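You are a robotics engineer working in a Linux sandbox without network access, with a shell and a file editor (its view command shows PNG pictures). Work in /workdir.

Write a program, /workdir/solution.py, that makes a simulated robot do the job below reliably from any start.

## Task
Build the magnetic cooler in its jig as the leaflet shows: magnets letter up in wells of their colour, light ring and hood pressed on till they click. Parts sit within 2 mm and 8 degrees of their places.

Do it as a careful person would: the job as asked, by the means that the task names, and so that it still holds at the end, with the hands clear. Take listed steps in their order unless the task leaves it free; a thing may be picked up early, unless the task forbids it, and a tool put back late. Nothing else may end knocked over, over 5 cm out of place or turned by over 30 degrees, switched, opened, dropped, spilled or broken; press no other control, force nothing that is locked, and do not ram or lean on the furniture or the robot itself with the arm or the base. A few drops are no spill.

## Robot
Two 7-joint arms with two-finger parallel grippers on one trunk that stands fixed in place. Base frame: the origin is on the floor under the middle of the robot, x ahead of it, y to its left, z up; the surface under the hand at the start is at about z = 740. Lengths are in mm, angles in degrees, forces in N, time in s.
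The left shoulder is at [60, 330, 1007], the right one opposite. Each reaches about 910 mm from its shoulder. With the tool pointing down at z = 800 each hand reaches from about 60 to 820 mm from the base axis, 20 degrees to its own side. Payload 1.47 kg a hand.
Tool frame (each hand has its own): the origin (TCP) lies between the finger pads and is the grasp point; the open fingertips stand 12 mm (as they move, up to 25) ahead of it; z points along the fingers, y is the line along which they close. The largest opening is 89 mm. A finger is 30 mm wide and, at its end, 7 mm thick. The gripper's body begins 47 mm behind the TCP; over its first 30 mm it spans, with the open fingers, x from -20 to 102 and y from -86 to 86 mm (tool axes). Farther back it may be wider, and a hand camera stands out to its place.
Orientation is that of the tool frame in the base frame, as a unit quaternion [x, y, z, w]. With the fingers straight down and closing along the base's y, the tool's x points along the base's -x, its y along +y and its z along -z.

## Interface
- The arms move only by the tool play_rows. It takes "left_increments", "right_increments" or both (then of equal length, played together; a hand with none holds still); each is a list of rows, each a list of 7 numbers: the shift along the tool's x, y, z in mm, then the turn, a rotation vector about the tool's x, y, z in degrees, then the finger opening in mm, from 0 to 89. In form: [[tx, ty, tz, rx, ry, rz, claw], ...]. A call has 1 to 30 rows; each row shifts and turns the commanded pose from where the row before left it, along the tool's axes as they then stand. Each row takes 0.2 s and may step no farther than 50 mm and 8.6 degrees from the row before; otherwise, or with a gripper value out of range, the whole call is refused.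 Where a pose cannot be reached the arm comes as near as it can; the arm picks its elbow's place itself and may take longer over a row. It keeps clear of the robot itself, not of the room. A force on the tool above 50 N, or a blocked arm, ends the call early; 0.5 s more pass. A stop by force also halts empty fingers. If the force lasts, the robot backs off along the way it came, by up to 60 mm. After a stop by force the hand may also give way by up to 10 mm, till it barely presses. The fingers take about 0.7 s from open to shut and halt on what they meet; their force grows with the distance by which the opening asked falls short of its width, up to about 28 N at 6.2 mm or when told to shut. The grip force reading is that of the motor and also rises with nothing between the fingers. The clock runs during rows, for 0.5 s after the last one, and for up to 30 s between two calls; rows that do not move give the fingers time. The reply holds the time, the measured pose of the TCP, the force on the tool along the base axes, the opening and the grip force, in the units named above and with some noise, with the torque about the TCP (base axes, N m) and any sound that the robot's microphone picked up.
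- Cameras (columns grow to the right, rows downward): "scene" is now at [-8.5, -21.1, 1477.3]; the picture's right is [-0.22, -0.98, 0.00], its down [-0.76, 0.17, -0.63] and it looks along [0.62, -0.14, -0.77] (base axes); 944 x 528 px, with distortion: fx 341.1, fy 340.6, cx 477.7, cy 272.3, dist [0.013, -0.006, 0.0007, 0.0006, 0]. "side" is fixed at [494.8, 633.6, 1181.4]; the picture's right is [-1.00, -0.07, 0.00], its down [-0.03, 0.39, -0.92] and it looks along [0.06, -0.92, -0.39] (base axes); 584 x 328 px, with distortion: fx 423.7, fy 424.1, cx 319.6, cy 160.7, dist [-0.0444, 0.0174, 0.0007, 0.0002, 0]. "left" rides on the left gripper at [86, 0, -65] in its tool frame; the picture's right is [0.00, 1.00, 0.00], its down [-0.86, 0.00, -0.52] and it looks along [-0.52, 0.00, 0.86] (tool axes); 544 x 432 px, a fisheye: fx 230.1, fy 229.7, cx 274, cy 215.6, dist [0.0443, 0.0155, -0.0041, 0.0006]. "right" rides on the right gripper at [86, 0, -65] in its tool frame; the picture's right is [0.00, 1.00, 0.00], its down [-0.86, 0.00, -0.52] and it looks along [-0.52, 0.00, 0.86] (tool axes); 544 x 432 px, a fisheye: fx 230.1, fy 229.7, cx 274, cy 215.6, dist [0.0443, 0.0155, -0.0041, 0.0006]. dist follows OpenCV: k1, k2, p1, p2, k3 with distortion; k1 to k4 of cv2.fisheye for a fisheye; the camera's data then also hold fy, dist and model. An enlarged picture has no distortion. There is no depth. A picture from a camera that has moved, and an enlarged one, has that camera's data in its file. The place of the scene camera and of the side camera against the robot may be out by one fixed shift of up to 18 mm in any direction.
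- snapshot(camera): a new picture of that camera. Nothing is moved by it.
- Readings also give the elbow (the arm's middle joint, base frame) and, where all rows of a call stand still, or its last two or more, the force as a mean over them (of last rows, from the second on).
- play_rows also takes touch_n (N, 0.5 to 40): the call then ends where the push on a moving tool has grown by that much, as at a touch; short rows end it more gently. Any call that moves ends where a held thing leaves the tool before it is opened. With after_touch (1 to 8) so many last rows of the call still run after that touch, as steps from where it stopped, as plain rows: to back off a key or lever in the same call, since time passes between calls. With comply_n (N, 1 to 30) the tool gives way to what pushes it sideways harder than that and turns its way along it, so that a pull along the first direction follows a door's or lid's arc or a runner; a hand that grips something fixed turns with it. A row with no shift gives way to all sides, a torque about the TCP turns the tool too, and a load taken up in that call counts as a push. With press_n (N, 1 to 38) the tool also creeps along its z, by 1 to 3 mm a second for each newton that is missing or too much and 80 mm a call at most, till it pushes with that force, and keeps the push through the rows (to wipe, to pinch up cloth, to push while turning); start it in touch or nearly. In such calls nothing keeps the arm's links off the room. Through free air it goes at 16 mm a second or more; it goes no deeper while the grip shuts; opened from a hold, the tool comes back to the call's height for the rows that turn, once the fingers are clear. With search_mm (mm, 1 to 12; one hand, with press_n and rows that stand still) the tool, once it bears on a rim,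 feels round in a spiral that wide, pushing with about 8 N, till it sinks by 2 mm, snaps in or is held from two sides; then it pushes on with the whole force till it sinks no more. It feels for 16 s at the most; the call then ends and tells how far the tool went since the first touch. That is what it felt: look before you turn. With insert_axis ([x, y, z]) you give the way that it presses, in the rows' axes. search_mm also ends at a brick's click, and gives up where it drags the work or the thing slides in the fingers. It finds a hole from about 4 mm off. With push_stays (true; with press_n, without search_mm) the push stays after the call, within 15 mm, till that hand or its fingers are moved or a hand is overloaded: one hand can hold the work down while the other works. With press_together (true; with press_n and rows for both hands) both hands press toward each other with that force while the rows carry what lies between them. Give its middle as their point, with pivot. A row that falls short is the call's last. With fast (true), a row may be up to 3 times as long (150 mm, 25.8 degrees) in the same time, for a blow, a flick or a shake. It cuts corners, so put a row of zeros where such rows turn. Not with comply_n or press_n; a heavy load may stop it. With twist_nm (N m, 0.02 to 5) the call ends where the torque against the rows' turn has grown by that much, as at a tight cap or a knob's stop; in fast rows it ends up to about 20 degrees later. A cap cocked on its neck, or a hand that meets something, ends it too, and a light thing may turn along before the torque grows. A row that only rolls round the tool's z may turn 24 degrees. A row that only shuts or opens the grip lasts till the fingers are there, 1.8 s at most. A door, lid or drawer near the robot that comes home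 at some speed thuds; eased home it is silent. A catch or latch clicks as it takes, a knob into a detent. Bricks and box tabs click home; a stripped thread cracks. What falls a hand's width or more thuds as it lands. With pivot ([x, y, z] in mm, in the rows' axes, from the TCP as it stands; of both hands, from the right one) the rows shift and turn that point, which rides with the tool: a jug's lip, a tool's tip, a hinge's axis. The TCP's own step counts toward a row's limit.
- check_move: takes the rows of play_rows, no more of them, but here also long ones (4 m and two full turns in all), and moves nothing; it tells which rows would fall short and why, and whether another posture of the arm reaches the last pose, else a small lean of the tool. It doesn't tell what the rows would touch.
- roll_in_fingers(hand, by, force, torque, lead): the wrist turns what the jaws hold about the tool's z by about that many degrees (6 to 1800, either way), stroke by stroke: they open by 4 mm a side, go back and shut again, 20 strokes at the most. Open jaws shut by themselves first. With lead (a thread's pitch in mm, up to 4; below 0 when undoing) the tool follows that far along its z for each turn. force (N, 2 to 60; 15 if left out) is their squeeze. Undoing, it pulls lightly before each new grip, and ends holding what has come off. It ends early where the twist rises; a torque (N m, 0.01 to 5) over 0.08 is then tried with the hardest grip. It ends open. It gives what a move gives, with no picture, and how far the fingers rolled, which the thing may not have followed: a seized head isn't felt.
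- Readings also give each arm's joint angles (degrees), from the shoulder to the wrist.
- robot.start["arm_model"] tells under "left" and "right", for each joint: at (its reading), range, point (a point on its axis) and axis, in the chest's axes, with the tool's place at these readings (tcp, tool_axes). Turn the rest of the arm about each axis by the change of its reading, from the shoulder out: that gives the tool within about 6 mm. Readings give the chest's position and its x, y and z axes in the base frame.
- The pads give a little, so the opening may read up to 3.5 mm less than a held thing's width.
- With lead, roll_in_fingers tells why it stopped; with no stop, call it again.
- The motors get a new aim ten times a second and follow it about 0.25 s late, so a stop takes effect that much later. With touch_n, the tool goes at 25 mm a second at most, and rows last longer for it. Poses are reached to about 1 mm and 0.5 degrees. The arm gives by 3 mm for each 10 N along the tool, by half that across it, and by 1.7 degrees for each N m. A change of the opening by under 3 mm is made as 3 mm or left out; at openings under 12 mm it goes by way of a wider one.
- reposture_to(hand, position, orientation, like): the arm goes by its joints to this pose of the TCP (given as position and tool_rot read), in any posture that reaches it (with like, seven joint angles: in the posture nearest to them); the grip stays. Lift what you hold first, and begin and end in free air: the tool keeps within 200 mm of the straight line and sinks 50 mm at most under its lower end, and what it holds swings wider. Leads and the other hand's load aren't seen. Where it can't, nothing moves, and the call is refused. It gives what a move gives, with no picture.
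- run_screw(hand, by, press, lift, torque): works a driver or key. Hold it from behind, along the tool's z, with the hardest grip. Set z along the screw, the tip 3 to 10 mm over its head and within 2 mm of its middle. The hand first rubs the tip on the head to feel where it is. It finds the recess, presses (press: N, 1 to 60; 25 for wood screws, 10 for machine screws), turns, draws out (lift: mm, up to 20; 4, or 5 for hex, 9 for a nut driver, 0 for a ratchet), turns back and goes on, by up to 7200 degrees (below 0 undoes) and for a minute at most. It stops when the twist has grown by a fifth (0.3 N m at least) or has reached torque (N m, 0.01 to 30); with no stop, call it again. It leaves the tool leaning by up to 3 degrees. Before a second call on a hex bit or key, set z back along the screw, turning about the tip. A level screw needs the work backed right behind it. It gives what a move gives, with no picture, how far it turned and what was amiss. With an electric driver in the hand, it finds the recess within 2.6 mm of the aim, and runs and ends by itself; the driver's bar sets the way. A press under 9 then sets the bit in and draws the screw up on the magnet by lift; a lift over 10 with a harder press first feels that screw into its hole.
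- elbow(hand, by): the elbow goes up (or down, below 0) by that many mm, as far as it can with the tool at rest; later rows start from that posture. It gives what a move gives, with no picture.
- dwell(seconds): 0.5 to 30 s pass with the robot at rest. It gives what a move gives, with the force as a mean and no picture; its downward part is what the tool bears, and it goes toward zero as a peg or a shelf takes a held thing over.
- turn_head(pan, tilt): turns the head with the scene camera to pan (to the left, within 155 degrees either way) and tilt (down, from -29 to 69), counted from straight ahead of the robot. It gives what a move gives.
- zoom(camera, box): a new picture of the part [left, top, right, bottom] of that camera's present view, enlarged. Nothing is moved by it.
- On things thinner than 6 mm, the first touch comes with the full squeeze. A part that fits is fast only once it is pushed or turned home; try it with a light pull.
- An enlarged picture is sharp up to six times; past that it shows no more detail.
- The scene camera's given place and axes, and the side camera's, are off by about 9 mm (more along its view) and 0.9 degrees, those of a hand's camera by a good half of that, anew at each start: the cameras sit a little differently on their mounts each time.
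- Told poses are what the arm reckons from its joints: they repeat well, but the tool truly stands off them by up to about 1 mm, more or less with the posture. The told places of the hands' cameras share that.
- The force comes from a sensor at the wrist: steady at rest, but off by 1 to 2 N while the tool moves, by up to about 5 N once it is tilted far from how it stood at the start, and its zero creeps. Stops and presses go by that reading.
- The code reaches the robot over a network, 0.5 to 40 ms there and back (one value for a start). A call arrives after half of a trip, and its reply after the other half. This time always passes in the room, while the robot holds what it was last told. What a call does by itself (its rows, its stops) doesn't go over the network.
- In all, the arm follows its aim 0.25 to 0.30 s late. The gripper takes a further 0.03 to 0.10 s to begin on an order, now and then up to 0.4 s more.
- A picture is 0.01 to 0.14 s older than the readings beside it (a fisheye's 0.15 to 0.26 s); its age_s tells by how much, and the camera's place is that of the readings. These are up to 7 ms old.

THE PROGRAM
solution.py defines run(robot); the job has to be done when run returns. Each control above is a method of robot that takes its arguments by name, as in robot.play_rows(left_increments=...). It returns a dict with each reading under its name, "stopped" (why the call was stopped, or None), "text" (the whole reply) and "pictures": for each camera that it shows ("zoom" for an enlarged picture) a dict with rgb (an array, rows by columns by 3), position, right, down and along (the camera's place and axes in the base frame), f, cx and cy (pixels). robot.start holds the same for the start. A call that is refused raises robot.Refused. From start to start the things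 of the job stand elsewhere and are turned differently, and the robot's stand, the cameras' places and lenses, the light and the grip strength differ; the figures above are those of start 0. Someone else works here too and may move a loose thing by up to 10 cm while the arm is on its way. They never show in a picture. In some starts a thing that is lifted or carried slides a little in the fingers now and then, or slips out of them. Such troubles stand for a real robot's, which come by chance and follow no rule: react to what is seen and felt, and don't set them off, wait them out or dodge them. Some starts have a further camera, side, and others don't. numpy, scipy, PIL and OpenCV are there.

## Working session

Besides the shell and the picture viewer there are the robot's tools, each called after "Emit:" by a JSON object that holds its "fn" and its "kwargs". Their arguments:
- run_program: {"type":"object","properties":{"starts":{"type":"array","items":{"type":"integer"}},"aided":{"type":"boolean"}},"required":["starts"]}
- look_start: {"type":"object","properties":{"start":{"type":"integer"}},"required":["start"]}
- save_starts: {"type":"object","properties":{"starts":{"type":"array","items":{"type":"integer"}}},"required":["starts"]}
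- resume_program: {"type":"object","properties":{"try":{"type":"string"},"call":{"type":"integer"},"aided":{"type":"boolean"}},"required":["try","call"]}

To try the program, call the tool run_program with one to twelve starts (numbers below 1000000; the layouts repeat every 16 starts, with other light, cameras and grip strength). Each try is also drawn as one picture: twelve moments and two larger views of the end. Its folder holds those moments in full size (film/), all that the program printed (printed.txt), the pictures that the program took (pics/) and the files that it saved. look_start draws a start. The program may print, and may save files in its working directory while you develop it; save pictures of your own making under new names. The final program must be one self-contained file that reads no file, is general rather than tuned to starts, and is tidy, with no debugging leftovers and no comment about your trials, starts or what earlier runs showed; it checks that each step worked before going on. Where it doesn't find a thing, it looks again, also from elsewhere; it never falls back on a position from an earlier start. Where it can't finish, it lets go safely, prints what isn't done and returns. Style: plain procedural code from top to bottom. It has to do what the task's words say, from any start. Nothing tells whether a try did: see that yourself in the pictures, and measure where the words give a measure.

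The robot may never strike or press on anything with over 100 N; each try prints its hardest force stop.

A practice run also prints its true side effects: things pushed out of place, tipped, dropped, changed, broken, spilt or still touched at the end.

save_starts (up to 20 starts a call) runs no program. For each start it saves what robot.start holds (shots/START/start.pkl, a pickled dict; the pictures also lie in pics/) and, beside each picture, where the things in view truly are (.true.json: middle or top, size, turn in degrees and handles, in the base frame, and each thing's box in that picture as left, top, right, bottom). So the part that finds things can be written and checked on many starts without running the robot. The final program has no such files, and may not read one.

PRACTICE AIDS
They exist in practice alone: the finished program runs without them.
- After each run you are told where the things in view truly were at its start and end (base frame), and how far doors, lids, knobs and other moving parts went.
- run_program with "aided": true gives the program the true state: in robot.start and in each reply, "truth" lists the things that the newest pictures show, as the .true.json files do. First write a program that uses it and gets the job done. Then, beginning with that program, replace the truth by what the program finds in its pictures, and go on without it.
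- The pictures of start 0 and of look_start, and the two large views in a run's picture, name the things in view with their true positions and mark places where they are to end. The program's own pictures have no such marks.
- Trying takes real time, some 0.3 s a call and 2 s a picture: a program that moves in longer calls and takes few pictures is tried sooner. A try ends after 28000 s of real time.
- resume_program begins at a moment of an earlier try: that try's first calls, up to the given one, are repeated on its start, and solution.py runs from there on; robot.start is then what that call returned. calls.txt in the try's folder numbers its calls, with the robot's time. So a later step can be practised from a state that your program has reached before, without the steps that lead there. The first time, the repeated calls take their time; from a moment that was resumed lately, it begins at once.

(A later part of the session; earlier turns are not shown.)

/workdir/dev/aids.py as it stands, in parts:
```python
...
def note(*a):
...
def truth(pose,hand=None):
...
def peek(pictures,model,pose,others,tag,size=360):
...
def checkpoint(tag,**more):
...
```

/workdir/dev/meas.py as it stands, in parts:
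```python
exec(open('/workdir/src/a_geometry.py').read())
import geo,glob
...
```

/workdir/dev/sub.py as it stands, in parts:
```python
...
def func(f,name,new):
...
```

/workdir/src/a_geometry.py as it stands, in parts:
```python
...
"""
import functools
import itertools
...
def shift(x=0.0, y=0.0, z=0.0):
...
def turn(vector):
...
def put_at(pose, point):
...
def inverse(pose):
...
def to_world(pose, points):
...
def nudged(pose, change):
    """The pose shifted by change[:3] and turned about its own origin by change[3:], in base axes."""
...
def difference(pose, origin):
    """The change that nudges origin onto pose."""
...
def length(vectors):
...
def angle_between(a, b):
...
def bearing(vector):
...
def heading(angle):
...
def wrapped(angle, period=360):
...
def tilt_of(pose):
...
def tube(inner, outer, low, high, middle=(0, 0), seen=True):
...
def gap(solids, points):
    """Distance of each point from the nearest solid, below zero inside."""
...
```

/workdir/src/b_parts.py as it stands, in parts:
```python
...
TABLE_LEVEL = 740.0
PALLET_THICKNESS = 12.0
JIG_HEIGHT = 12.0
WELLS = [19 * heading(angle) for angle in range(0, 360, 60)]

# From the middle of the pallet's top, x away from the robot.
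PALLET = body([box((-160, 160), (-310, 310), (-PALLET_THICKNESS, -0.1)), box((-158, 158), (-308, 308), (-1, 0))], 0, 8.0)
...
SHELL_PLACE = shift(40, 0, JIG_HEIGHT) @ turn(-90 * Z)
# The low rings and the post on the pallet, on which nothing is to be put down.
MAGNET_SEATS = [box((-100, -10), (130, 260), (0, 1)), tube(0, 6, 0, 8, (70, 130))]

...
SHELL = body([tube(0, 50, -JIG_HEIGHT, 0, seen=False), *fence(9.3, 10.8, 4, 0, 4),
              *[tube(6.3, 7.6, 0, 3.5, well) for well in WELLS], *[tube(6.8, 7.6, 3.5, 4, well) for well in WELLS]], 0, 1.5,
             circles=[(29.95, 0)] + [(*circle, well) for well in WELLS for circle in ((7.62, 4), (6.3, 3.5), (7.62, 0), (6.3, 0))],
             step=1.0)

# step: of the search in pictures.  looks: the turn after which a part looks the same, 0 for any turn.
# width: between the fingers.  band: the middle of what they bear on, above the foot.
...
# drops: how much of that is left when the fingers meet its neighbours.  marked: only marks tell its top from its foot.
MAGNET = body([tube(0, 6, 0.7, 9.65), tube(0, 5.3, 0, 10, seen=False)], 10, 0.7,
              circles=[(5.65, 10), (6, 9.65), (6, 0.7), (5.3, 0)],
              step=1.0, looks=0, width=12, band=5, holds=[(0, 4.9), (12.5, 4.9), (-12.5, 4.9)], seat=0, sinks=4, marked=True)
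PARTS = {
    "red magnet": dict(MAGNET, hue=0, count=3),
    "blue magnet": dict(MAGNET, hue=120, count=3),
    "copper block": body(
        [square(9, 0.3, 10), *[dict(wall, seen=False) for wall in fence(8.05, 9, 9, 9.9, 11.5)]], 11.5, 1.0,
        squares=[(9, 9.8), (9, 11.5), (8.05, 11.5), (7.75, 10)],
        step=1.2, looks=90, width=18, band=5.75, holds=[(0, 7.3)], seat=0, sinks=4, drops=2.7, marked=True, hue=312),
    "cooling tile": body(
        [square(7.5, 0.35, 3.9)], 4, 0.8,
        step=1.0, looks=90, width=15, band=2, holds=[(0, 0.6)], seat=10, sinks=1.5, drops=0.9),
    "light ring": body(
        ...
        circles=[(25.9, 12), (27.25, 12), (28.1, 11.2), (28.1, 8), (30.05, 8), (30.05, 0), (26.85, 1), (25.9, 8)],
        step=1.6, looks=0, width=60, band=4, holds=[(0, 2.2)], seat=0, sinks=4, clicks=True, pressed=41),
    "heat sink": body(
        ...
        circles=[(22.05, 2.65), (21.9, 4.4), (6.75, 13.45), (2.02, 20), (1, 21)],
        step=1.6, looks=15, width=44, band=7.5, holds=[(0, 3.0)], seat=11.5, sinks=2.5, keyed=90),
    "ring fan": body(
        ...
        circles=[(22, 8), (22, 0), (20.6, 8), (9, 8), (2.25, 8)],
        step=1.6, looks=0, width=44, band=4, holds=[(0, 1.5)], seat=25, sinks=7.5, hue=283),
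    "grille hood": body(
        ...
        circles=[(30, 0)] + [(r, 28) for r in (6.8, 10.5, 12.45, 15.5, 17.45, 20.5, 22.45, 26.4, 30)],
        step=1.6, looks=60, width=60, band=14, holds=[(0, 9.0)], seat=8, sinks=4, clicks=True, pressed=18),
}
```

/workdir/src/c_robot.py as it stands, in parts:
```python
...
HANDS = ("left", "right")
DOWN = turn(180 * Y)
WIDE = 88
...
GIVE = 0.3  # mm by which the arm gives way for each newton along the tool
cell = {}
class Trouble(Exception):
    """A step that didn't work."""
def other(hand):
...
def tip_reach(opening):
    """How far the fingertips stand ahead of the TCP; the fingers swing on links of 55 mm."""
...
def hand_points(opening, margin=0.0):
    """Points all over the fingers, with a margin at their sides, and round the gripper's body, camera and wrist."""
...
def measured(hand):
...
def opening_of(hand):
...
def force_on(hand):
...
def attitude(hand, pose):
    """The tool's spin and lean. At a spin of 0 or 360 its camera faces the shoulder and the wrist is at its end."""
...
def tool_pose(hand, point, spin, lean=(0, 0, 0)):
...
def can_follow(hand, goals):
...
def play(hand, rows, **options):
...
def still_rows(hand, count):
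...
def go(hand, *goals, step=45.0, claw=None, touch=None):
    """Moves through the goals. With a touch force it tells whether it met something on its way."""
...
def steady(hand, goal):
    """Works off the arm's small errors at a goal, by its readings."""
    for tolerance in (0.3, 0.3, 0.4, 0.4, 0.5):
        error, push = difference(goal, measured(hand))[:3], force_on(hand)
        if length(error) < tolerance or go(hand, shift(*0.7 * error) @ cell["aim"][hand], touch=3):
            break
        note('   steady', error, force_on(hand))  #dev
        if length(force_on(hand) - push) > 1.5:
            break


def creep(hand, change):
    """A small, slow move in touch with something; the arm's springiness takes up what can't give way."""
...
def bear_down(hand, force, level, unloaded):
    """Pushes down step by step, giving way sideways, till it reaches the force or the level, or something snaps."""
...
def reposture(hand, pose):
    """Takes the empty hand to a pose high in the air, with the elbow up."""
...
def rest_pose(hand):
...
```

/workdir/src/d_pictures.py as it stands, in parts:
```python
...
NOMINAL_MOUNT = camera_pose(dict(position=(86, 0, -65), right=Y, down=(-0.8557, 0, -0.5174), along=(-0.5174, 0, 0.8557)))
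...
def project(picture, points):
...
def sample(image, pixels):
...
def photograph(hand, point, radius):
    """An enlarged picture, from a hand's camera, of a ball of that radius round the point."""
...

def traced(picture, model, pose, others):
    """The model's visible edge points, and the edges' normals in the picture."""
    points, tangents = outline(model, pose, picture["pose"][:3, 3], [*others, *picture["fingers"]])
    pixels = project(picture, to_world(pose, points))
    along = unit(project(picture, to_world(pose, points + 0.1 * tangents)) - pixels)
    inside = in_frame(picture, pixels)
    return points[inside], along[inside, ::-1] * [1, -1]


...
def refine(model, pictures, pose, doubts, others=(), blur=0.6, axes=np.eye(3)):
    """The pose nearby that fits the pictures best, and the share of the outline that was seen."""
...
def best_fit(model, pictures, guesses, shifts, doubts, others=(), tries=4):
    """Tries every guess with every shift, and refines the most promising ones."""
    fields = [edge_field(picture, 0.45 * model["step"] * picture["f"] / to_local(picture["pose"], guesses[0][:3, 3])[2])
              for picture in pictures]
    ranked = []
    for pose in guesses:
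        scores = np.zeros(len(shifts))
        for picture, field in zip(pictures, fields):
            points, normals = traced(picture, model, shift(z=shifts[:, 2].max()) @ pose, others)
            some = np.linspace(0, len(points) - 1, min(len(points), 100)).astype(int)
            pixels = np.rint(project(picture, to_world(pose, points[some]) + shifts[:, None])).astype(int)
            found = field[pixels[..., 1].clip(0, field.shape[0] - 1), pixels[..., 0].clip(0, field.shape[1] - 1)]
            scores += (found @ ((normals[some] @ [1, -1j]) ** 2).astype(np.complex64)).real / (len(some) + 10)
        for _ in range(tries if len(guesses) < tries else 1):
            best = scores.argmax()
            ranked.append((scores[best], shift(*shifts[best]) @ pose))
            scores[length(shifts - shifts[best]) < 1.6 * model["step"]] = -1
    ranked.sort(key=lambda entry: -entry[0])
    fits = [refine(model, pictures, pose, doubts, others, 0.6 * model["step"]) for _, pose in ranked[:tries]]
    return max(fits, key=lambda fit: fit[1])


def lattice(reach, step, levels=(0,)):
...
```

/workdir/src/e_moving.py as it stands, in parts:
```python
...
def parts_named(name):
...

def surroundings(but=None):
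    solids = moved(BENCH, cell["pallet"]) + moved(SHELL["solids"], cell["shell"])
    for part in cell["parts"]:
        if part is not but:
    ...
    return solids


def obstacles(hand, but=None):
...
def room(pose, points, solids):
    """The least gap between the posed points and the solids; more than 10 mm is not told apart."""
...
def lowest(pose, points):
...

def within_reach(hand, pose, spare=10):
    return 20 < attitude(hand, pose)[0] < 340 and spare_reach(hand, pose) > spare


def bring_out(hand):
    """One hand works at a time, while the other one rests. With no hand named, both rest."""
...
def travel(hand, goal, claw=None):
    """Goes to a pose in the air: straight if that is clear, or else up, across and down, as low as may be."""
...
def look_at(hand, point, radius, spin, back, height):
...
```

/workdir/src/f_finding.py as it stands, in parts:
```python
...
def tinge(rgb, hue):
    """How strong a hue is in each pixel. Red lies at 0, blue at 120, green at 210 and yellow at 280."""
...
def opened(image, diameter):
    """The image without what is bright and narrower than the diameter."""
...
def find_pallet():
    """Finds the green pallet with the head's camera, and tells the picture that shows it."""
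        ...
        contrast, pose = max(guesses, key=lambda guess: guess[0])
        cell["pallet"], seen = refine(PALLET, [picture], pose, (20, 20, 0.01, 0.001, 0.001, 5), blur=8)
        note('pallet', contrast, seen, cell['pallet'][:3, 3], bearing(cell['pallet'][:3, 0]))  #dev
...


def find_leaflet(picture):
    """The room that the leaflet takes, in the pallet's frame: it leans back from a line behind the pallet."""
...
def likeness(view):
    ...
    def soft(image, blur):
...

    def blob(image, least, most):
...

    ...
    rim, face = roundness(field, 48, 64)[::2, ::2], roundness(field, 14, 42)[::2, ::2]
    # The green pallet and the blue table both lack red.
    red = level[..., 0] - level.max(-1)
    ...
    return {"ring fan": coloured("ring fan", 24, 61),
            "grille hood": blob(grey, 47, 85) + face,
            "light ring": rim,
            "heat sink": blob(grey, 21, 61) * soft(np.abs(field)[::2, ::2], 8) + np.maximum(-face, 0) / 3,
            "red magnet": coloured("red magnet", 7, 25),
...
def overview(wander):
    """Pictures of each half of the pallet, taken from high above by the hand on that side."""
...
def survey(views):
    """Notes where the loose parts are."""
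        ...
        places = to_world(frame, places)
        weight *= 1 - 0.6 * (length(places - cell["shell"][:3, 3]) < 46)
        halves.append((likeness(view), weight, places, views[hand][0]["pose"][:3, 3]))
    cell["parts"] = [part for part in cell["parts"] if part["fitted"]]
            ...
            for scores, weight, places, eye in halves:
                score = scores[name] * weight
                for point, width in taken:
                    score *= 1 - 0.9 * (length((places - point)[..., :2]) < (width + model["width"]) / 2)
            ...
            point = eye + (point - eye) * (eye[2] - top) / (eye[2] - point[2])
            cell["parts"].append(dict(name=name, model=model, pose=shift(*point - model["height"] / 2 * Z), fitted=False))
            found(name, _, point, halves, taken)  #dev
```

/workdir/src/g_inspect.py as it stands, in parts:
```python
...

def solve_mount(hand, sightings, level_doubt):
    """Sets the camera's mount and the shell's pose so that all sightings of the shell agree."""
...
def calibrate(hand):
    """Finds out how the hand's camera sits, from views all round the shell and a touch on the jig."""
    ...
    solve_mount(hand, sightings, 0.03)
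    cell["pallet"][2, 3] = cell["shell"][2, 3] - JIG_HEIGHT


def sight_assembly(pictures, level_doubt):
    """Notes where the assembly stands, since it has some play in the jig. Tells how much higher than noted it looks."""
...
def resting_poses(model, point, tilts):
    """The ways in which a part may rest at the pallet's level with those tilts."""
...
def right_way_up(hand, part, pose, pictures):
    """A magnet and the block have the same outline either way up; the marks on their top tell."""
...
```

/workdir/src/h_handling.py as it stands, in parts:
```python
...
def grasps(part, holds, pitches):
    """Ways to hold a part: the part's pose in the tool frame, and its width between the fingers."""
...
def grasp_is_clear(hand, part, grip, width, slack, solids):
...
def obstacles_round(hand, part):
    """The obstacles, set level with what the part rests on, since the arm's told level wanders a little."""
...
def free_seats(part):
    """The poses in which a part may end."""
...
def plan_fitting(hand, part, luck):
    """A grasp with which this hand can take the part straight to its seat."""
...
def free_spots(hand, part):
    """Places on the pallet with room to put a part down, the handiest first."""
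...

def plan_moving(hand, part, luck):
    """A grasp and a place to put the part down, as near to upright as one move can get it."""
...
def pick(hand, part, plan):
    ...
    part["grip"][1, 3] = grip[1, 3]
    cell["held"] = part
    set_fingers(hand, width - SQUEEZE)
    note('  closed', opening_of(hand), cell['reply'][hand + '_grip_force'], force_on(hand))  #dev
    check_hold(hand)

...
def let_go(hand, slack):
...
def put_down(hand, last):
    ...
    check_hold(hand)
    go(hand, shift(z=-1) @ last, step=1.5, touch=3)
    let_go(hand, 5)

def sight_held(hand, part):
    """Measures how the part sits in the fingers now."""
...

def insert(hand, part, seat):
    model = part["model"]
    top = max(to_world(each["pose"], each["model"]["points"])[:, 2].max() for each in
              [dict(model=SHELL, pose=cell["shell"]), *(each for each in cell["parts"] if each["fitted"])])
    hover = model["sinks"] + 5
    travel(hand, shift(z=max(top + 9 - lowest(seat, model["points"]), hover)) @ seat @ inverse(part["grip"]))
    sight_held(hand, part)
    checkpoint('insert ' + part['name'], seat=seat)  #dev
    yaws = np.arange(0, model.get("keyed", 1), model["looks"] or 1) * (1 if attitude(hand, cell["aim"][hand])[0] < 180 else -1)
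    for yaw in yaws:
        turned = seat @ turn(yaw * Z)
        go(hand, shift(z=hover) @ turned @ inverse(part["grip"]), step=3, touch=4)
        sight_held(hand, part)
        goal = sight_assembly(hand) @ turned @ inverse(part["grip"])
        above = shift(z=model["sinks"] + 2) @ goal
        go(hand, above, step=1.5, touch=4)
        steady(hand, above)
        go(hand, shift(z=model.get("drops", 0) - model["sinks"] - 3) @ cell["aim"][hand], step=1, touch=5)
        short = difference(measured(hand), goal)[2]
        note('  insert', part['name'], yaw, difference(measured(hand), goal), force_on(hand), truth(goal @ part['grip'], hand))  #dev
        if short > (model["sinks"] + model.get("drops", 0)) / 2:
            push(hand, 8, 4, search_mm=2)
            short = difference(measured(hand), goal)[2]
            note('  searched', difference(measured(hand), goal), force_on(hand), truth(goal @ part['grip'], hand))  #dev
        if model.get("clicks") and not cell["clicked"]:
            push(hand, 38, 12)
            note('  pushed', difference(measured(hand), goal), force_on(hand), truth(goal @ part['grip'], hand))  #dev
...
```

```bash
cd /workdir; python3 - <<'E'
import sys;sys.path.insert(0,'dev');from sub import *
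sub('f_finding.py','"grille hood": blob(grey, 47, 85) + face,','"grille hood": soft(opened(grey, 47), 20) / 2 + busy / 2 + face,')
sub('f_finding.py','blob(grey, 21, 61) * soft(np.abs(field)[::2, ::2], 8)','blob(grey, 21, 61) * busy')
sub('f_finding.py','''    # The green pallet and''','''    busy = soft(np.abs(field)[::2, ::2], 8)
    # The green pallet and''')
sub('f_finding.py','''        weight *= 1 - 0.6 * (length(places - cell["shell"][:3, 3]) < 46)
''','')
sub('f_finding.py','''score = scores[name] * weight
''','''score = scores[name] * weight * (1 - 0.7 * (off_centre(places) < 45 + model["width"] / 2))
''')
sub('e_moving.py','def surroundings(','''def off_centre(points):
    """How far points lie from the axis of the assembly."""
    return length((points - cell["shell"][:3, 3])[..., :2])


def surroundings(''')
sub('e_moving.py','''def within_reach(''','''def highest(part):
    return to_world(part["pose"], part["model"]["points"])[:, 2].max()


def within_reach(''')
sub('c_robot.py','(0.3, 0.3, 0.4, 0.4, 0.5)','(0.35, 0.4, 0.45, 0.55)')
sub('d_pictures.py','''    return max(fits, key=lambda fit: fit[1])
''','''    sunk = [max(-gap(others, to_world(pose, model["points"])).min() - 2, 0) for pose, _ in fits]
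    return max(((pose, seen - 0.08 * depth) for (pose, seen), depth in zip(fits, sunk)), key=lambda fit: fit[1])
''')
sub('d_pictures.py','"""Tries every guess with every shift, and refines the most promising ones."""','"""Tries every guess with every shift, and refines the most promising ones. Poses inside other things count for less."""')
s=open('src/b_parts.py').read()
a=s.index('# step: of the search');b=s.index('MAGNET = body')
s=s[:a]+'''# step: of the search in pictures.  shows: the share of its outline that a good picture shows.  hue: see tinge().
# looks: the turn after which it looks the same, 0 for any turn.  keyed: the turn after which it fits again.
# marked: only marks tell its top from its foot.
# width: between the fingers.  band: the middle of what they bear on, above the foot.
# holds: how it may be held for fitting, as its offset along the tool's x and the fingertips' level above its foot.
# seat: the level of its foot above the shell's floor.  rim: how much higher it stands if it misses its seat.
# caught: the height below which its seat has it.  drops: how far it has yet to go when the fingers meet its neighbours.
# feels: how far to feel round for its seat.  pressed: the opening with which the fingertips press it till it clicks.
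'''+s[b:]
for a,b in [
('step=1.0, looks=0, width=12, band=5, holds=[(0, 4.9), (12.5, 4.9), (-12.5, 4.9)], seat=0, sinks=4, marked=True)',
 'step=1.0, shows=0.8, looks=0, marked=True, width=12, band=5, holds=[(0, 4.9), (12.5, 4.9), (-12.5, 4.9)],\n              seat=0, rim=4, caught=2, feels=0)'),
('step=1.2, looks=90, width=18, band=5.75, holds=[(0, 7.3)], seat=0, sinks=4, drops=2.7, marked=True, hue=312',
 'step=1.2, shows=0.66, hue=312, looks=90, marked=True, width=18, band=5.75, holds=[(0, 7.6)],\n        seat=0, rim=4, caught=3.05, drops=2.4, feels=1.4'),
('step=1.0, looks=90, width=15, band=2, holds=[(0, 0.6)], seat=10, sinks=1.5, drops=0.9',
 'step=1.0, shows=0.85, looks=90, width=15, band=2, holds=[(0, 0.6)], seat=10, rim=1.5, caught=0.45, feels=0.9'),
('step=1.6, looks=0, width=60, band=4, holds=[(0, 2.2)], seat=0, sinks=4, clicks=True, pressed=41',
 'step=1.6, shows=0.63, looks=0, width=60, band=4, holds=[(0, 2.2)], seat=0, rim=4, caught=2.3, feels=1.5, pressed=36'),
('step=1.6, looks=15, width=44, band=7.5, holds=[(0, 3.0)], seat=11.5, sinks=2.5, keyed=90',
 'step=1.6, shows=0.68, looks=15, keyed=90, width=44, band=7.5, holds=[(0, 3.0)], seat=11.5, rim=2.5, caught=1.2, feels=1.0'),
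('step=1.6, looks=0, width=44, band=4, holds=[(0, 1.5)], seat=25, sinks=7.5, hue=283',
 'step=1.6, shows=0.9, hue=283, looks=0, width=44, band=4, holds=[(0, 1.5)], seat=25, rim=7.5, caught=3, feels=1.6'),
('step=1.6, looks=60, width=60, band=14, holds=[(0, 9.0)], seat=8, sinks=4, clicks=True, pressed=18',
 'step=1.6, shows=0.76, looks=60, width=60, band=14, holds=[(0, 9.0)], seat=8, rim=4, caught=2.7, feels=1.5, pressed=18')]:
    assert a in s,a; s=s.replace(a,b)
open('src/b_parts.py','w').write(s)

func('g_inspect.py','inspect','''
def has_its_colour(model, pose, pictures):
    if "hue" not in model:
        return True
    colours = [sample(picture["rgb"], project(picture, to_world(pose, 0.8 * model["points"]))[None]) for picture in pictures]
    note('colour', np.percentile(tinge(np.array(colours), model["hue"]), 75))  #dev
    return np.percentile(tinge(np.array(colours), model["hue"]), 75) > 0.08


def inspect(hand, part, luck):
    """Measures a part's pose from two close views. Tells the pictures if it is there."""
    model, point, others = part["model"], part["pose"][:3, 3], surroundings(part)
    reach, pictures = 8 + model["width"] / 3, []
    middle, radius = point, model["width"] / 2 + reach + 3
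    if off_centre(point) < 27:
        middle, radius = np.r_[cell["shell"][:2, 3], point[2]], 38
    spin = attitude(hand, cell["aim"][hand])[0] + luck * cell["dice"].uniform(-70, 70)
    for back, height in ((86, 70), (0, 60)):
        pictures.append(look_at(hand, middle, radius, spin, back, height))
        spin = attitude(hand, cell["aim"][hand])[0]
    fits = [best_fit(model, pictures, [part["pose"]], lattice(3, 0.75, np.arange(-3, 4)), FREE, others, 2)]
    foot = lowest(part["pose"], model["points"]) - cell["pallet"][2, 3]
    levels = [-PALLET_THICKNESS, 0, POST_HEIGHT]
    if off_centre(point) < 50:
        reach, levels = 9, np.arange(JIG_HEIGHT, max(foot, JIG_HEIGHT + model["seat"]) + 10, 1.5)[-14:]
    for tilts in ([0], range(10, 91, 10) if model["width"] < 20 else range(8, 50, 8)):
        if max(seen for _, seen in fits) < 0.85 * model["shows"]:
            fits.append(best_fit(model, pictures, resting_poses(model, point, tilts),
                                 lattice(reach, model["step"], levels), FREE, others, 3 + len(tilts)))
    pose, seen = max(fits, key=lambda fit: fit[1])
    note('inspect', hand, part['name'], np.array([f[1] for f in fits]), pose[:3, 3], tilt_of(pose), truth(pose))  #dev
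    peek(pictures, model, pose, others, part['name'])  #dev
    if seen < 0.6 * model["shows"] or not has_its_colour(model, pose, pictures):
        return None
    if model.get("marked"):
        pose, _ = refine(model, pictures, right_way_up(hand, part, pose, pictures), FREE, others)
    part["pose"] = pose
    return pictures


def check_fitted(pictures, lift):
    """Takes back the small parts that no longer sit right; a finger that brushes one can leave it wedged aslant."""
    for part in cell["parts"]:
        model, seat, others = part["model"], shift(z=lift) @ part["pose"], surroundings(part)
        if part["fitted"] and model["width"] < 20:
            leaning = [nudged(seat, np.r_[0.6 * heading(way - 90) + 1.2 * Z, 14 * heading(way)]) for way in range(0, 360, 45)]
            pose, seen = refine(model, pictures, seat, FREE, others, 0.4)
            if seen < 0.8 * model["shows"]:
                pose, seen = best_fit(model, pictures, [seat, *leaning], lattice(0.7, 0.7), FREE, others, 3)
            note('  fitted', part['name'], seen, difference(pose, seat)[:3], tilt_of(pose))  #dev
            if tilt_of(pose) > 6 or seen < 0.35 * model["shows"]:
                part.update(fitted=False, presses=0)
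''')
sub('g_inspect.py','def solve_mount(','FREE = (5, 5, 5, 20, 20, 20)\n\n\ndef solve_mount(')
sub('b_parts.py','JIG_HEIGHT = 12.0\n','JIG_HEIGHT = 12.0\nPOST_HEIGHT = 8.0\n')
sub('b_parts.py','tube(0, 6, 0, 8, (70, 130))','tube(0, 6, 0, POST_HEIGHT, (70, 130))')
sub('g_inspect.py','''    cell["pallet"][2, 3] = cell["shell"][2, 3] - JIG_HEIGHT
''','''    cell["pallet"] = put_at(cell["pallet"], cell["shell"][:3, 3]) @ shift(*-SHELL_PLACE[:3, 3])
''')
sub('f_finding.py','''fitted=False))''','''
                                      fitted=False, presses=0))''')
sub('f_finding.py','''/ 2 * Z), \n''','''/ 2 * Z),\n''')

func('h_handling.py','plan_moving','''
def place_to_put_down(hand, part, tool, grip, width, pitch):
    """The tool's pose as it sets the part on a free spot, with that pitch."""
    points = np.concatenate([to_world(grip, part["model"]["points"]), hand_points(width)])
    solids, side = obstacles(hand, part), 1 if hand == "right" else -1
    for spot, spin in itertools.product(free_spots(hand, part)[:32:4], (45, 0, -45, 90, -90)):
        last = tool_pose(hand, spot, 180 + side * spin) @ turn(pitch * Y)
        last = shift(*(spot - (last @ grip)[:3, 3])[:2], spot[2] - lowest(last, points)) @ last
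        if (within_reach(hand, last) and room(shift(z=4) @ last, hand_points(width + 10, 5), solids) > 1
                and can_follow(hand, [tool, last])):
            return last
    return None


def plan_moving(hand, part, luck):
    """A grasp and a place to put the part down, as near to upright as one move can get it."""
    model, solids = part["model"], obstacles_round(hand, part)
    levels = [level for level in model["band"] + np.arange(-5.4, 3) if level < model["height"] - 3.2]
    pitches = np.arange(-30, 66, 5)
    attitudes = np.array([DOWN @ turn(pitch * Y) for pitch in pitches])
    options = []
    for grip, width in grasps(part, list(itertools.product((0, -9, 9, -12, 12), levels)), range(0, 360, 10)):
        tool = part["pose"] @ inverse(grip)
        tilts = np.degrees(np.arccos(np.clip(attitudes[:, 2, :3] @ grip[:3, 2], -1, 1)))
        feet, tips = ((attitudes[:, 2, :3] @ points.T).min(1) for points in (to_world(grip, model["points"]), hand_points(width)))
        falls = np.maximum(feet - tips + 0.7, 0)
        # Let go with a small tilt, a part rights itself; with a large one it ends on its side or on its head.
        costs = np.where(tilts < 36, tilts, np.where(tilts < 122, 150 + abs(tilts - 90), 500 - tilts)) + 12 * falls + abs(pitches) / 4
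        bite = tip_reach(width) - to_world(grip, (model["band"] - model["height"] / 2) * Z)[2]
        cost = (costs.min() + angle_between(tool[:3, 2], -Z) / 3 + 80 * abs(tool[2, 1]) + abs(grip[0, 3]) / 2
                + 1.3 * (5.4 - bite) ** 2 + 20 * luck * cell["dice"].random())
        options += [(cost + 25 * (slack < 4), grip, width, slack, pitches[costs.argmin()]) for slack in (4, 2)]
    clear = (option for option in sorted(options, key=lambda option: option[0]) if grasp_is_clear(hand, part, *option[1:4], solids))
    for _, grip, width, slack, pitch in itertools.islice(clear, 40):
        tool = part["pose"] @ inverse(grip)
        last = place_to_put_down(hand, part, tool, grip, width, pitch) if can_follow(hand, [tool]) else None
        if last is not None:
            note('plan_moving', _, grip[:3, 3], width, slack, pitch, attitude(hand, tool), tilt_of(last @ grip))  #dev
            return dict(grip=grip, width=width, slack=slack, last=last)
    return None
''')
func('h_handling.py','check_hold','''
def is_holding(hand):
    return opening_of(hand) > cell["claw"][hand] + 2.2


def check_hold(hand):
    if not is_holding(hand):
        raise Trouble(f"the {cell['held']['name']} isn't in the fingers")
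''')
sub('h_handling.py','go(hand, shift(z=-1) @ last, step=1.5, touch=3)','go(hand, shift(z=-2) @ last, step=1.2, touch=3)')
sub('h_handling.py','''    cell["held"] = part
''','''    cell["held"], cell["snapped"], part["presses"] = part, False, 0
''')
func('h_handling.py','sight_held','''
def take_aim(hand, part, seat):
    """The tool's pose with the part in its seat, from a picture of the held part over the assembly."""
    check_hold(hand)
    model, middle = part["model"], cell["shell"][:3, 3]
    rise = (measured(hand) @ part["grip"])[2, 3] - middle[2]
    picture = photograph(hand, middle + rise / 2 * Z, 33 + rise / 3)
    tool, seat = picture["tool"], inverse(cell["shell"]) @ seat
    part["pose"], seen = refine(model, [picture], tool @ part["grip"], (1, 0.5, 0.15, 0.3, 3, 1), axes=tool[:3, :3])
    slide = difference(inverse(tool) @ part["pose"], part["grip"])
    note('  held', seen, slide, opening_of(hand))  #dev
    peek([picture], model, part['pose'], (), 'held')  #dev
    if seen < 0.55 * model["shows"] or length(slide[:3]) > 1.8 or length(slide[3:5]) > 7:
        raise Trouble(f"the {part['name']} has slid in the fingers")
    part["grip"] = inverse(tool) @ part["pose"]
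    sight_assembly([picture], 0.1)
    return cell["shell"] @ seat @ inverse(part["grip"])


def feel_in(hand, level, caught, reach, force):
    """Lowers the hand to about that level. Where it bears on a rim, it feels round till it sinks. Tells whether it did."""
    unloaded, last = force_on(hand), np.zeros(3)
    bear_down(hand, 4, level - 1.5, unloaded)
    low = max(level + caught, measured(hand)[2, 3] - 0.75)
    o = [measured(hand)[2, 3] - level]  #dev
    for corner in (X, X + Y, Y - X, -X - Y, X - Y, X, 0 * X):
        if reach and measured(hand)[2, 3] > low:
            creep(hand, reach * cell["shell"][:3, :3] @ (corner - last))
            last = corner
            o += [measured(hand)[2, 3] - level]  #dev
    bear_down(hand, 5, level - 1.5, unloaded)
    sunk = measured(hand)[2, 3] < low
    o += [measured(hand)[2, 3] - level]  #dev
    if sunk:
        bear_down(hand, force, level - 1 - force / 12, unloaded)
    note('  feel_in', np.array(o), sunk, measured(hand)[2, 3] - level, force_on(hand) - unloaded, opening_of(hand))  #dev
    return sunk
''')
func('h_handling.py','insert','''
def insert(hand, part, seat):
    model = part["model"]
    top = max(highest(each) for each in [dict(model=SHELL, pose=cell["shell"], fitted=True), *cell["parts"]] if each["fitted"])
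    hover = top + 5 - lowest(seat, model["points"])
    travel(hand, shift(z=hover + 6) @ seat @ inverse(part["grip"]))
    checkpoint('insert ' + part['name'], seat=seat)  #dev
    seat, way = inverse(cell["shell"]) @ seat, 1 if attitude(hand, cell["aim"][hand])[0] < 180 else -1
    # The heat sink's square socket is hidden under it, so each turn that looks the same is tried.
    yaws = [*range(0, model["keyed"], model["looks"])] if "keyed" in model else [0]
    for count, yaw in enumerate(yaws + yaws[::-1] * ("keyed" in model)):
        turned = cell["shell"] @ seat @ turn(way * yaw * Z)
        go(hand, shift(z=hover) @ turned @ inverse(part["grip"]), step=3, touch=4)
        goal = take_aim(hand, part, turned)
        for height in (hover - 2, model["rim"] + 2.5)[hover < model["rim"] + 7:]:
            go(hand, shift(z=height) @ goal, step=1.5, touch=4)
            steady(hand, shift(z=height) @ goal)
        sunk = feel_in(hand, goal[2, 3], model["caught"], model["feels"] * (1 + 0.7 * (count >= len(yaws))), 5)
        note('  insert', part['name'], yaw, difference(measured(hand), goal), truth(goal @ part['grip'], hand))  #dev
        if sunk or "keyed" not in model:
            let_go(hand, 1.5)
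            return
        creep(hand, 5 * Z)
    parts_named("cooling tile")[0]["fitted"] = False
    raise Trouble(f"the {part['name']} doesn't go onto the tile")
''')
func('h_handling.py','press','''
def press(hand, part, seat):
    """Pushes on the top of a part that is nearly in its seat."""
    model, solids = part["model"], obstacles(hand, part)
    opening, spin = model.get("pressed", 2), attitude(hand, cell["aim"][hand])[0] + 60 * part["presses"]
    middle = to_world(seat, (model["height"] / 2 + tip_reach(opening)) * Z)
    part["presses"] += 1
    options = itertools.product(lattice(4, 2), range(25, 340, 5))
    tools = (tool_pose(hand, middle + offset, each)
             for offset, each in sorted(options, key=lambda option: 50 * length(option[0]) + abs(wrapped(option[1] - spin))))
    tool = next((tool for tool in tools
                 if within_reach(hand, tool, 8) and room(shift(z=1) @ tool, hand_points(opening), solids) > 0.9), None)
    if tool is None:
        raise Trouble(f"the fingers have no room over the {part['name']}")
    above = shift(z=highest(part) + 4 - lowest(tool, hand_points(opening))) @ tool
    travel(hand, shift(z=5) @ above, opening)
    go(hand, above, step=1.5, touch=4)
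    steady(hand, above)
    if "pressed" in model:
        feel_in(hand, tool[2, 3], model["caught"] + 0.3, model["feels"], 42)
    else:
        feel_in(hand, tool[2, 3], 0.6, 1.4, 9)
    creep(hand, (3 + GIVE * max(force_on(hand)[2], 0)) * Z)
    go(hand, shift(z=12) @ cell["aim"][hand], step=6)
''')
E
cat > src/i_run.py <<'E'


# ---------------------------------------------------------------- the job

def choose_hand(part, setbacks):
    """The hand that reaches both the part and the jig best. After a setback the other one has a go."""
    def distance(hand, pose):
        return length(pose[:2, 3] - cell["shoulder"][hand][:2])

    def cost(hand):
        farthest = max(distance(hand, part["pose"]), distance(hand, cell["shell"]))
        return farthest - 60 * (hand == cell["working"]) if farthest < 700 else 1000 + distance(hand, part["pose"])

    best = min(HANDS, key=cost)
    return other(best) if setbacks % 3 == 2 and distance(other(best), part["pose"]) < 760 else best


def advance(name, setbacks):
    """Looks closely at a loose part of that name, and does the next thing that it needs."""
    part = min((part for part in parts_named(name) if not part["fitted"]), key=lambda part: off_centre(part["pose"][:3, 3]))
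    model, hand, luck = part["model"], choose_hand(part, setbacks), min(setbacks, 2)
    pictures = inspect(hand, part, luck)
    if not pictures:
        cell["misses"][name].append(part["pose"][:3, 3])
        survey(overview(35 * luck))
        raise Trouble(f"the {name} wasn't where it was last seen")
    if off_centre(part["pose"][:3, 3]) < 27:
        lift = sight_assembly(pictures[:2], 1)
        seat = min(free_seats(part), key=lambda seat: length(difference(part["pose"], seat) * [9, 9, 9, 1, 1, 1]))
        error = difference(part["pose"], shift(z=lift) @ seat)
        aside, tilt, twist = length(error[:2]), tilt_of(part["pose"]), abs(error[5]) * (model["looks"] == 90)
        note('AT SEAT', name, error, cell['snapped'])  #dev
        if "pressed" in model:
            home = error[2] < 1.2 if cell["snapped"] else error[2] < 0.5 and part["presses"] > 2
            presses = 99 if error[2] < 2.5 else 2
        else:
            home, presses = error[2] < min(0.5 * model["rim"], 1.1) + 0.25 * luck, 2
        if home and aside < 1.5 and tilt < 3 + luck and twist < 5:
            check_fitted(pictures[:2] if model["width"] < 20 else [], lift)
            part.update(fitted=True, pose=seat @ turn(error[5] * Z))
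            return
        if aside < 3.5 and tilt < 28 and twist < 6 and part["presses"] < presses:
            press(hand, part, seat)
            return
    plan = plan_fitting(hand, part, luck) or plan_moving(hand, part, luck)
    if not plan:
        raise Trouble(f"the {hand} hand can't get at the {name}")
    pick(hand, part, plan)
    if "seat" in plan:
        insert(hand, part, plan["seat"])
    else:
        put_down(hand, plan["last"])


def get_clear():
    """After a step that went wrong: sets down what is still held, and lifts the hand."""
    hand, part = cell["working"], cell["held"]
    if not hand:
        return
    play(hand, still_rows(hand, 2))
    cell["aim"][hand] = measured(hand)
    if part and is_holding(hand):
        with contextlib.suppress(Trouble):
            last = place_to_put_down(hand, part, measured(hand), part["grip"], round(opening_of(hand)), 0)
            if last is not None:
                put_down(hand, last)
    if cell["held"] and is_holding(hand):
        with contextlib.suppress(Trouble):
            go(hand, put_at(cell["aim"][hand], [*measured(hand)[:2, 3], TABLE_LEVEL]), step=2, touch=3)
        let_go(hand, 2)
    elif cell["held"]:
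        point = (measured(hand) @ part["grip"])[:3, 3]
        level = cell["pallet"][2, 3] + JIG_HEIGHT * (off_centre(point) < 50) + part["model"]["height"] / 2
        cell["held"], part["pose"] = None, put_at(part["pose"], [*point[:2], min(point[2], level)])
    go(hand, shift(z=20) @ cell["aim"][hand], step=6)


def wake_up(robot):
    start = robot.start
    cell.clear()
    cell.update(robot=robot, reply=start, lens=start["pictures"], dice=np.random.default_rng(0), working=None, held=None,
                snapped=False, parts=[], misses={name: [] for name in PARTS},
                mount=dict.fromkeys(HANDS, NOMINAL_MOUNT), claw=dict.fromkeys(HANDS, WIDE))
    cell["aim"] = {hand: measured(hand) for hand in HANDS}
    cell["shoulder"] = {hand: start["chest position"] + np.array(start["arm_model"][hand]["point"][0]) @ start["chest axes"]
                        for hand in HANDS}


def look_round(setbacks):
    """Finds the work place, sets up the cameras and finds the parts."""
    bring_out(None)
    for hand in HANDS:
        reposture(hand, rest_pose(hand))
    cell["leaflet"] = find_leaflet(find_pallet())
    cell["shell"] = cell["pallet"] @ SHELL_PLACE
    views = overview(20 * min(setbacks, 2))
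    cell["pallet"], _ = refine(PALLET, views["left"] + views["right"], cell["pallet"], LEVEL, blur=14)
    note('pallet', _, cell['pallet'][:3, 3], bearing(cell['pallet'][:3, 0]))  #dev
    cell["shell"] = cell["pallet"] @ SHELL_PLACE
    for hand in HANDS[::-1]:
        calibrate(hand)
    survey(views)


def still_to_do():
    """The steps that are left, in the leaflet's order."""
    missing = {name: model.get("count", 1) - sum(part["fitted"] for part in parts_named(name)) for name, model in PARTS.items()}
    return [name for name in PARTS for _ in range(missing[name])]


def run(robot):
    wake_up(robot)
    fewest, tries, setbacks = len(still_to_do()), 0, 0
    while still_to_do() and tries < 24:
        try:
            if cell["parts"]:
                checkpoint(still_to_do()[0])  #dev
                advance(still_to_do()[0], setbacks + tries // 6)
            else:
                look_round(setbacks)
        except (Trouble, robot.Refused) as trouble:
            print(f"Setback: {trouble}.")
            note('TROUBLE', trouble)  #dev
            setbacks += 1
            with contextlib.suppress(Trouble, robot.Refused):
                get_clear()
        tries += 1
        if len(still_to_do()) < fewest:
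            fewest, tries, setbacks = len(still_to_do()), 0, 0
    with contextlib.suppress(Trouble, robot.Refused):
        bring_out(None)
    print("Not done: " + ", ".join(still_to_do()) + "." if still_to_do() else "The cooler is built.")
E
python3 - <<'E'
import sys;sys.path.insert(0,'dev');from sub import *
sub('a_geometry.py','import functools','import contextlib\nimport functools')
sub('g_inspect.py','FREE = (5, 5, 5, 20, 20, 20)\n\n\n','')
sub('d_pictures.py','def traced(','''# How far a pose may be in doubt: in every way, or only as it lies level.
FREE = (5, 5, 5, 20, 20, 20)
LEVEL = (20, 20, 0.001, 0.001, 0.001, 5)


def traced(''')
sub('f_finding.py','(20, 20, 0.01, 0.001, 0.001, 5)','LEVEL')
sub('i_run.py','''            check_fitted(pictures[:2] if model["width"] < 20 else [], lift)
''','''            if not parts_named("light ring")[0]["fitted"] and model["width"] < 20:
                check_fitted(pictures[:2], lift)
''')
sub('g_inspect.py','''        if part["fitted"] and model["width"] < 20:''','''        if part["fitted"]:''')
sub('g_inspect.py','Takes back the small parts that','Takes back the parts that')
E
cat >> dev/aids.py <<'E'
def found(n,s,p,halves,taken):
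    o=''
    if len(parts_named(n))==PARTS[n].get('count',1):
        o='/%.2f'%max((sc[n]*w*(off_centre(pl)>45+PARTS[n]['width']/2)*np.all([length((pl-q)[...,:2])>(wd+PARTS[n]['width'])/2 for q,wd in taken],0)).max() for sc,w,pl,_ in halves)
    note('found',n,f'{s:.2f}{o}',p.round())
E
cat > dev/b.sh <<'E'
cd /workdir; cat src/*.py dev/aids.py > solution.py; python3 - <<'F'
import solution,builtins,dis,types
def names(c):
    for i in dis.get_instructions(c):
        if i.opname=='LOAD_GLOBAL': yield i.argval
    for k in c.co_consts:
        if isinstance(k,types.CodeType): yield from names(k)
N=set(names(compile(open('solution.py').read(),'s','exec')))
print('undefined',[n for n in N if not hasattr(solution,n) and not hasattr(builtins,n)])
F
E
bash dev/b.sh; grep -n 'clicked\|"sinks"\|"clicks"' src/*.py; cd dev; python3 s2.py
```

```text
undefined []
fan 0.63[2]/0.02 hoo 0.58[11]/0.41 rin 0.34[2]/0.25 sin 0.31[6]/0.11 mag 0.35[1] mag 0.32[2] mag 0.15[1]/0.03 mag 0.30[6] mag 0.25[1] mag 0.20[1]/0.09 blo 0.15[2]/0.02 til 0.69[2]/0.62 
   rt0 [0. 0. 0. 0. 0. 0.] 4.944344758987427
fan 0.32[1]/0.01 hoo 0.55[2]/0.36 rin 0.32[2]/0.24 sin 0.19[14]/0.12 mag 0.34[1] mag 0.30[2] mag 0.28[1]/0.12 mag 0.28[1] mag 0.23[1] mag 0.16[1]/0.10 blo 0.17[1]/0.07 til 0.66[2]/0.60 
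   t15 [0. 0. 0. 0. 0. 0.] 4.726121425628662
fan 0.34[2]/0.01 hoo 0.38[3]/0.30 rin 0.32[1]/0.24 sin 0.33[5]/0.11 mag 0.28[1] mag 0.27[1] mag 0.20[2]/0.03 mag 0.32[3] mag 0.23[4] mag 0.22[2]/0.10 blo 0.15[2]/0.02 til 0.65[0]/0.63 
   rt2 [0. 0. 0. 0. 0. 0.] 4.790800333023071
fan 0.31[0]/0.03 hoo 0.48[2]/0.43 rin 0.34[2]/0.25 sin 0.16[21]/0.12 mag 0.35[3] mag 0.28[2] mag 0.26[3]/0.05 mag 0.36[2] mag 0.22[1] mag 0.19[4]/0.19 blo 0.32[1]/0.04 til 0.66[2]/0.53 
   rt9 [0. 0. 0. 0. 0. 0.] 4.869402170181274
```

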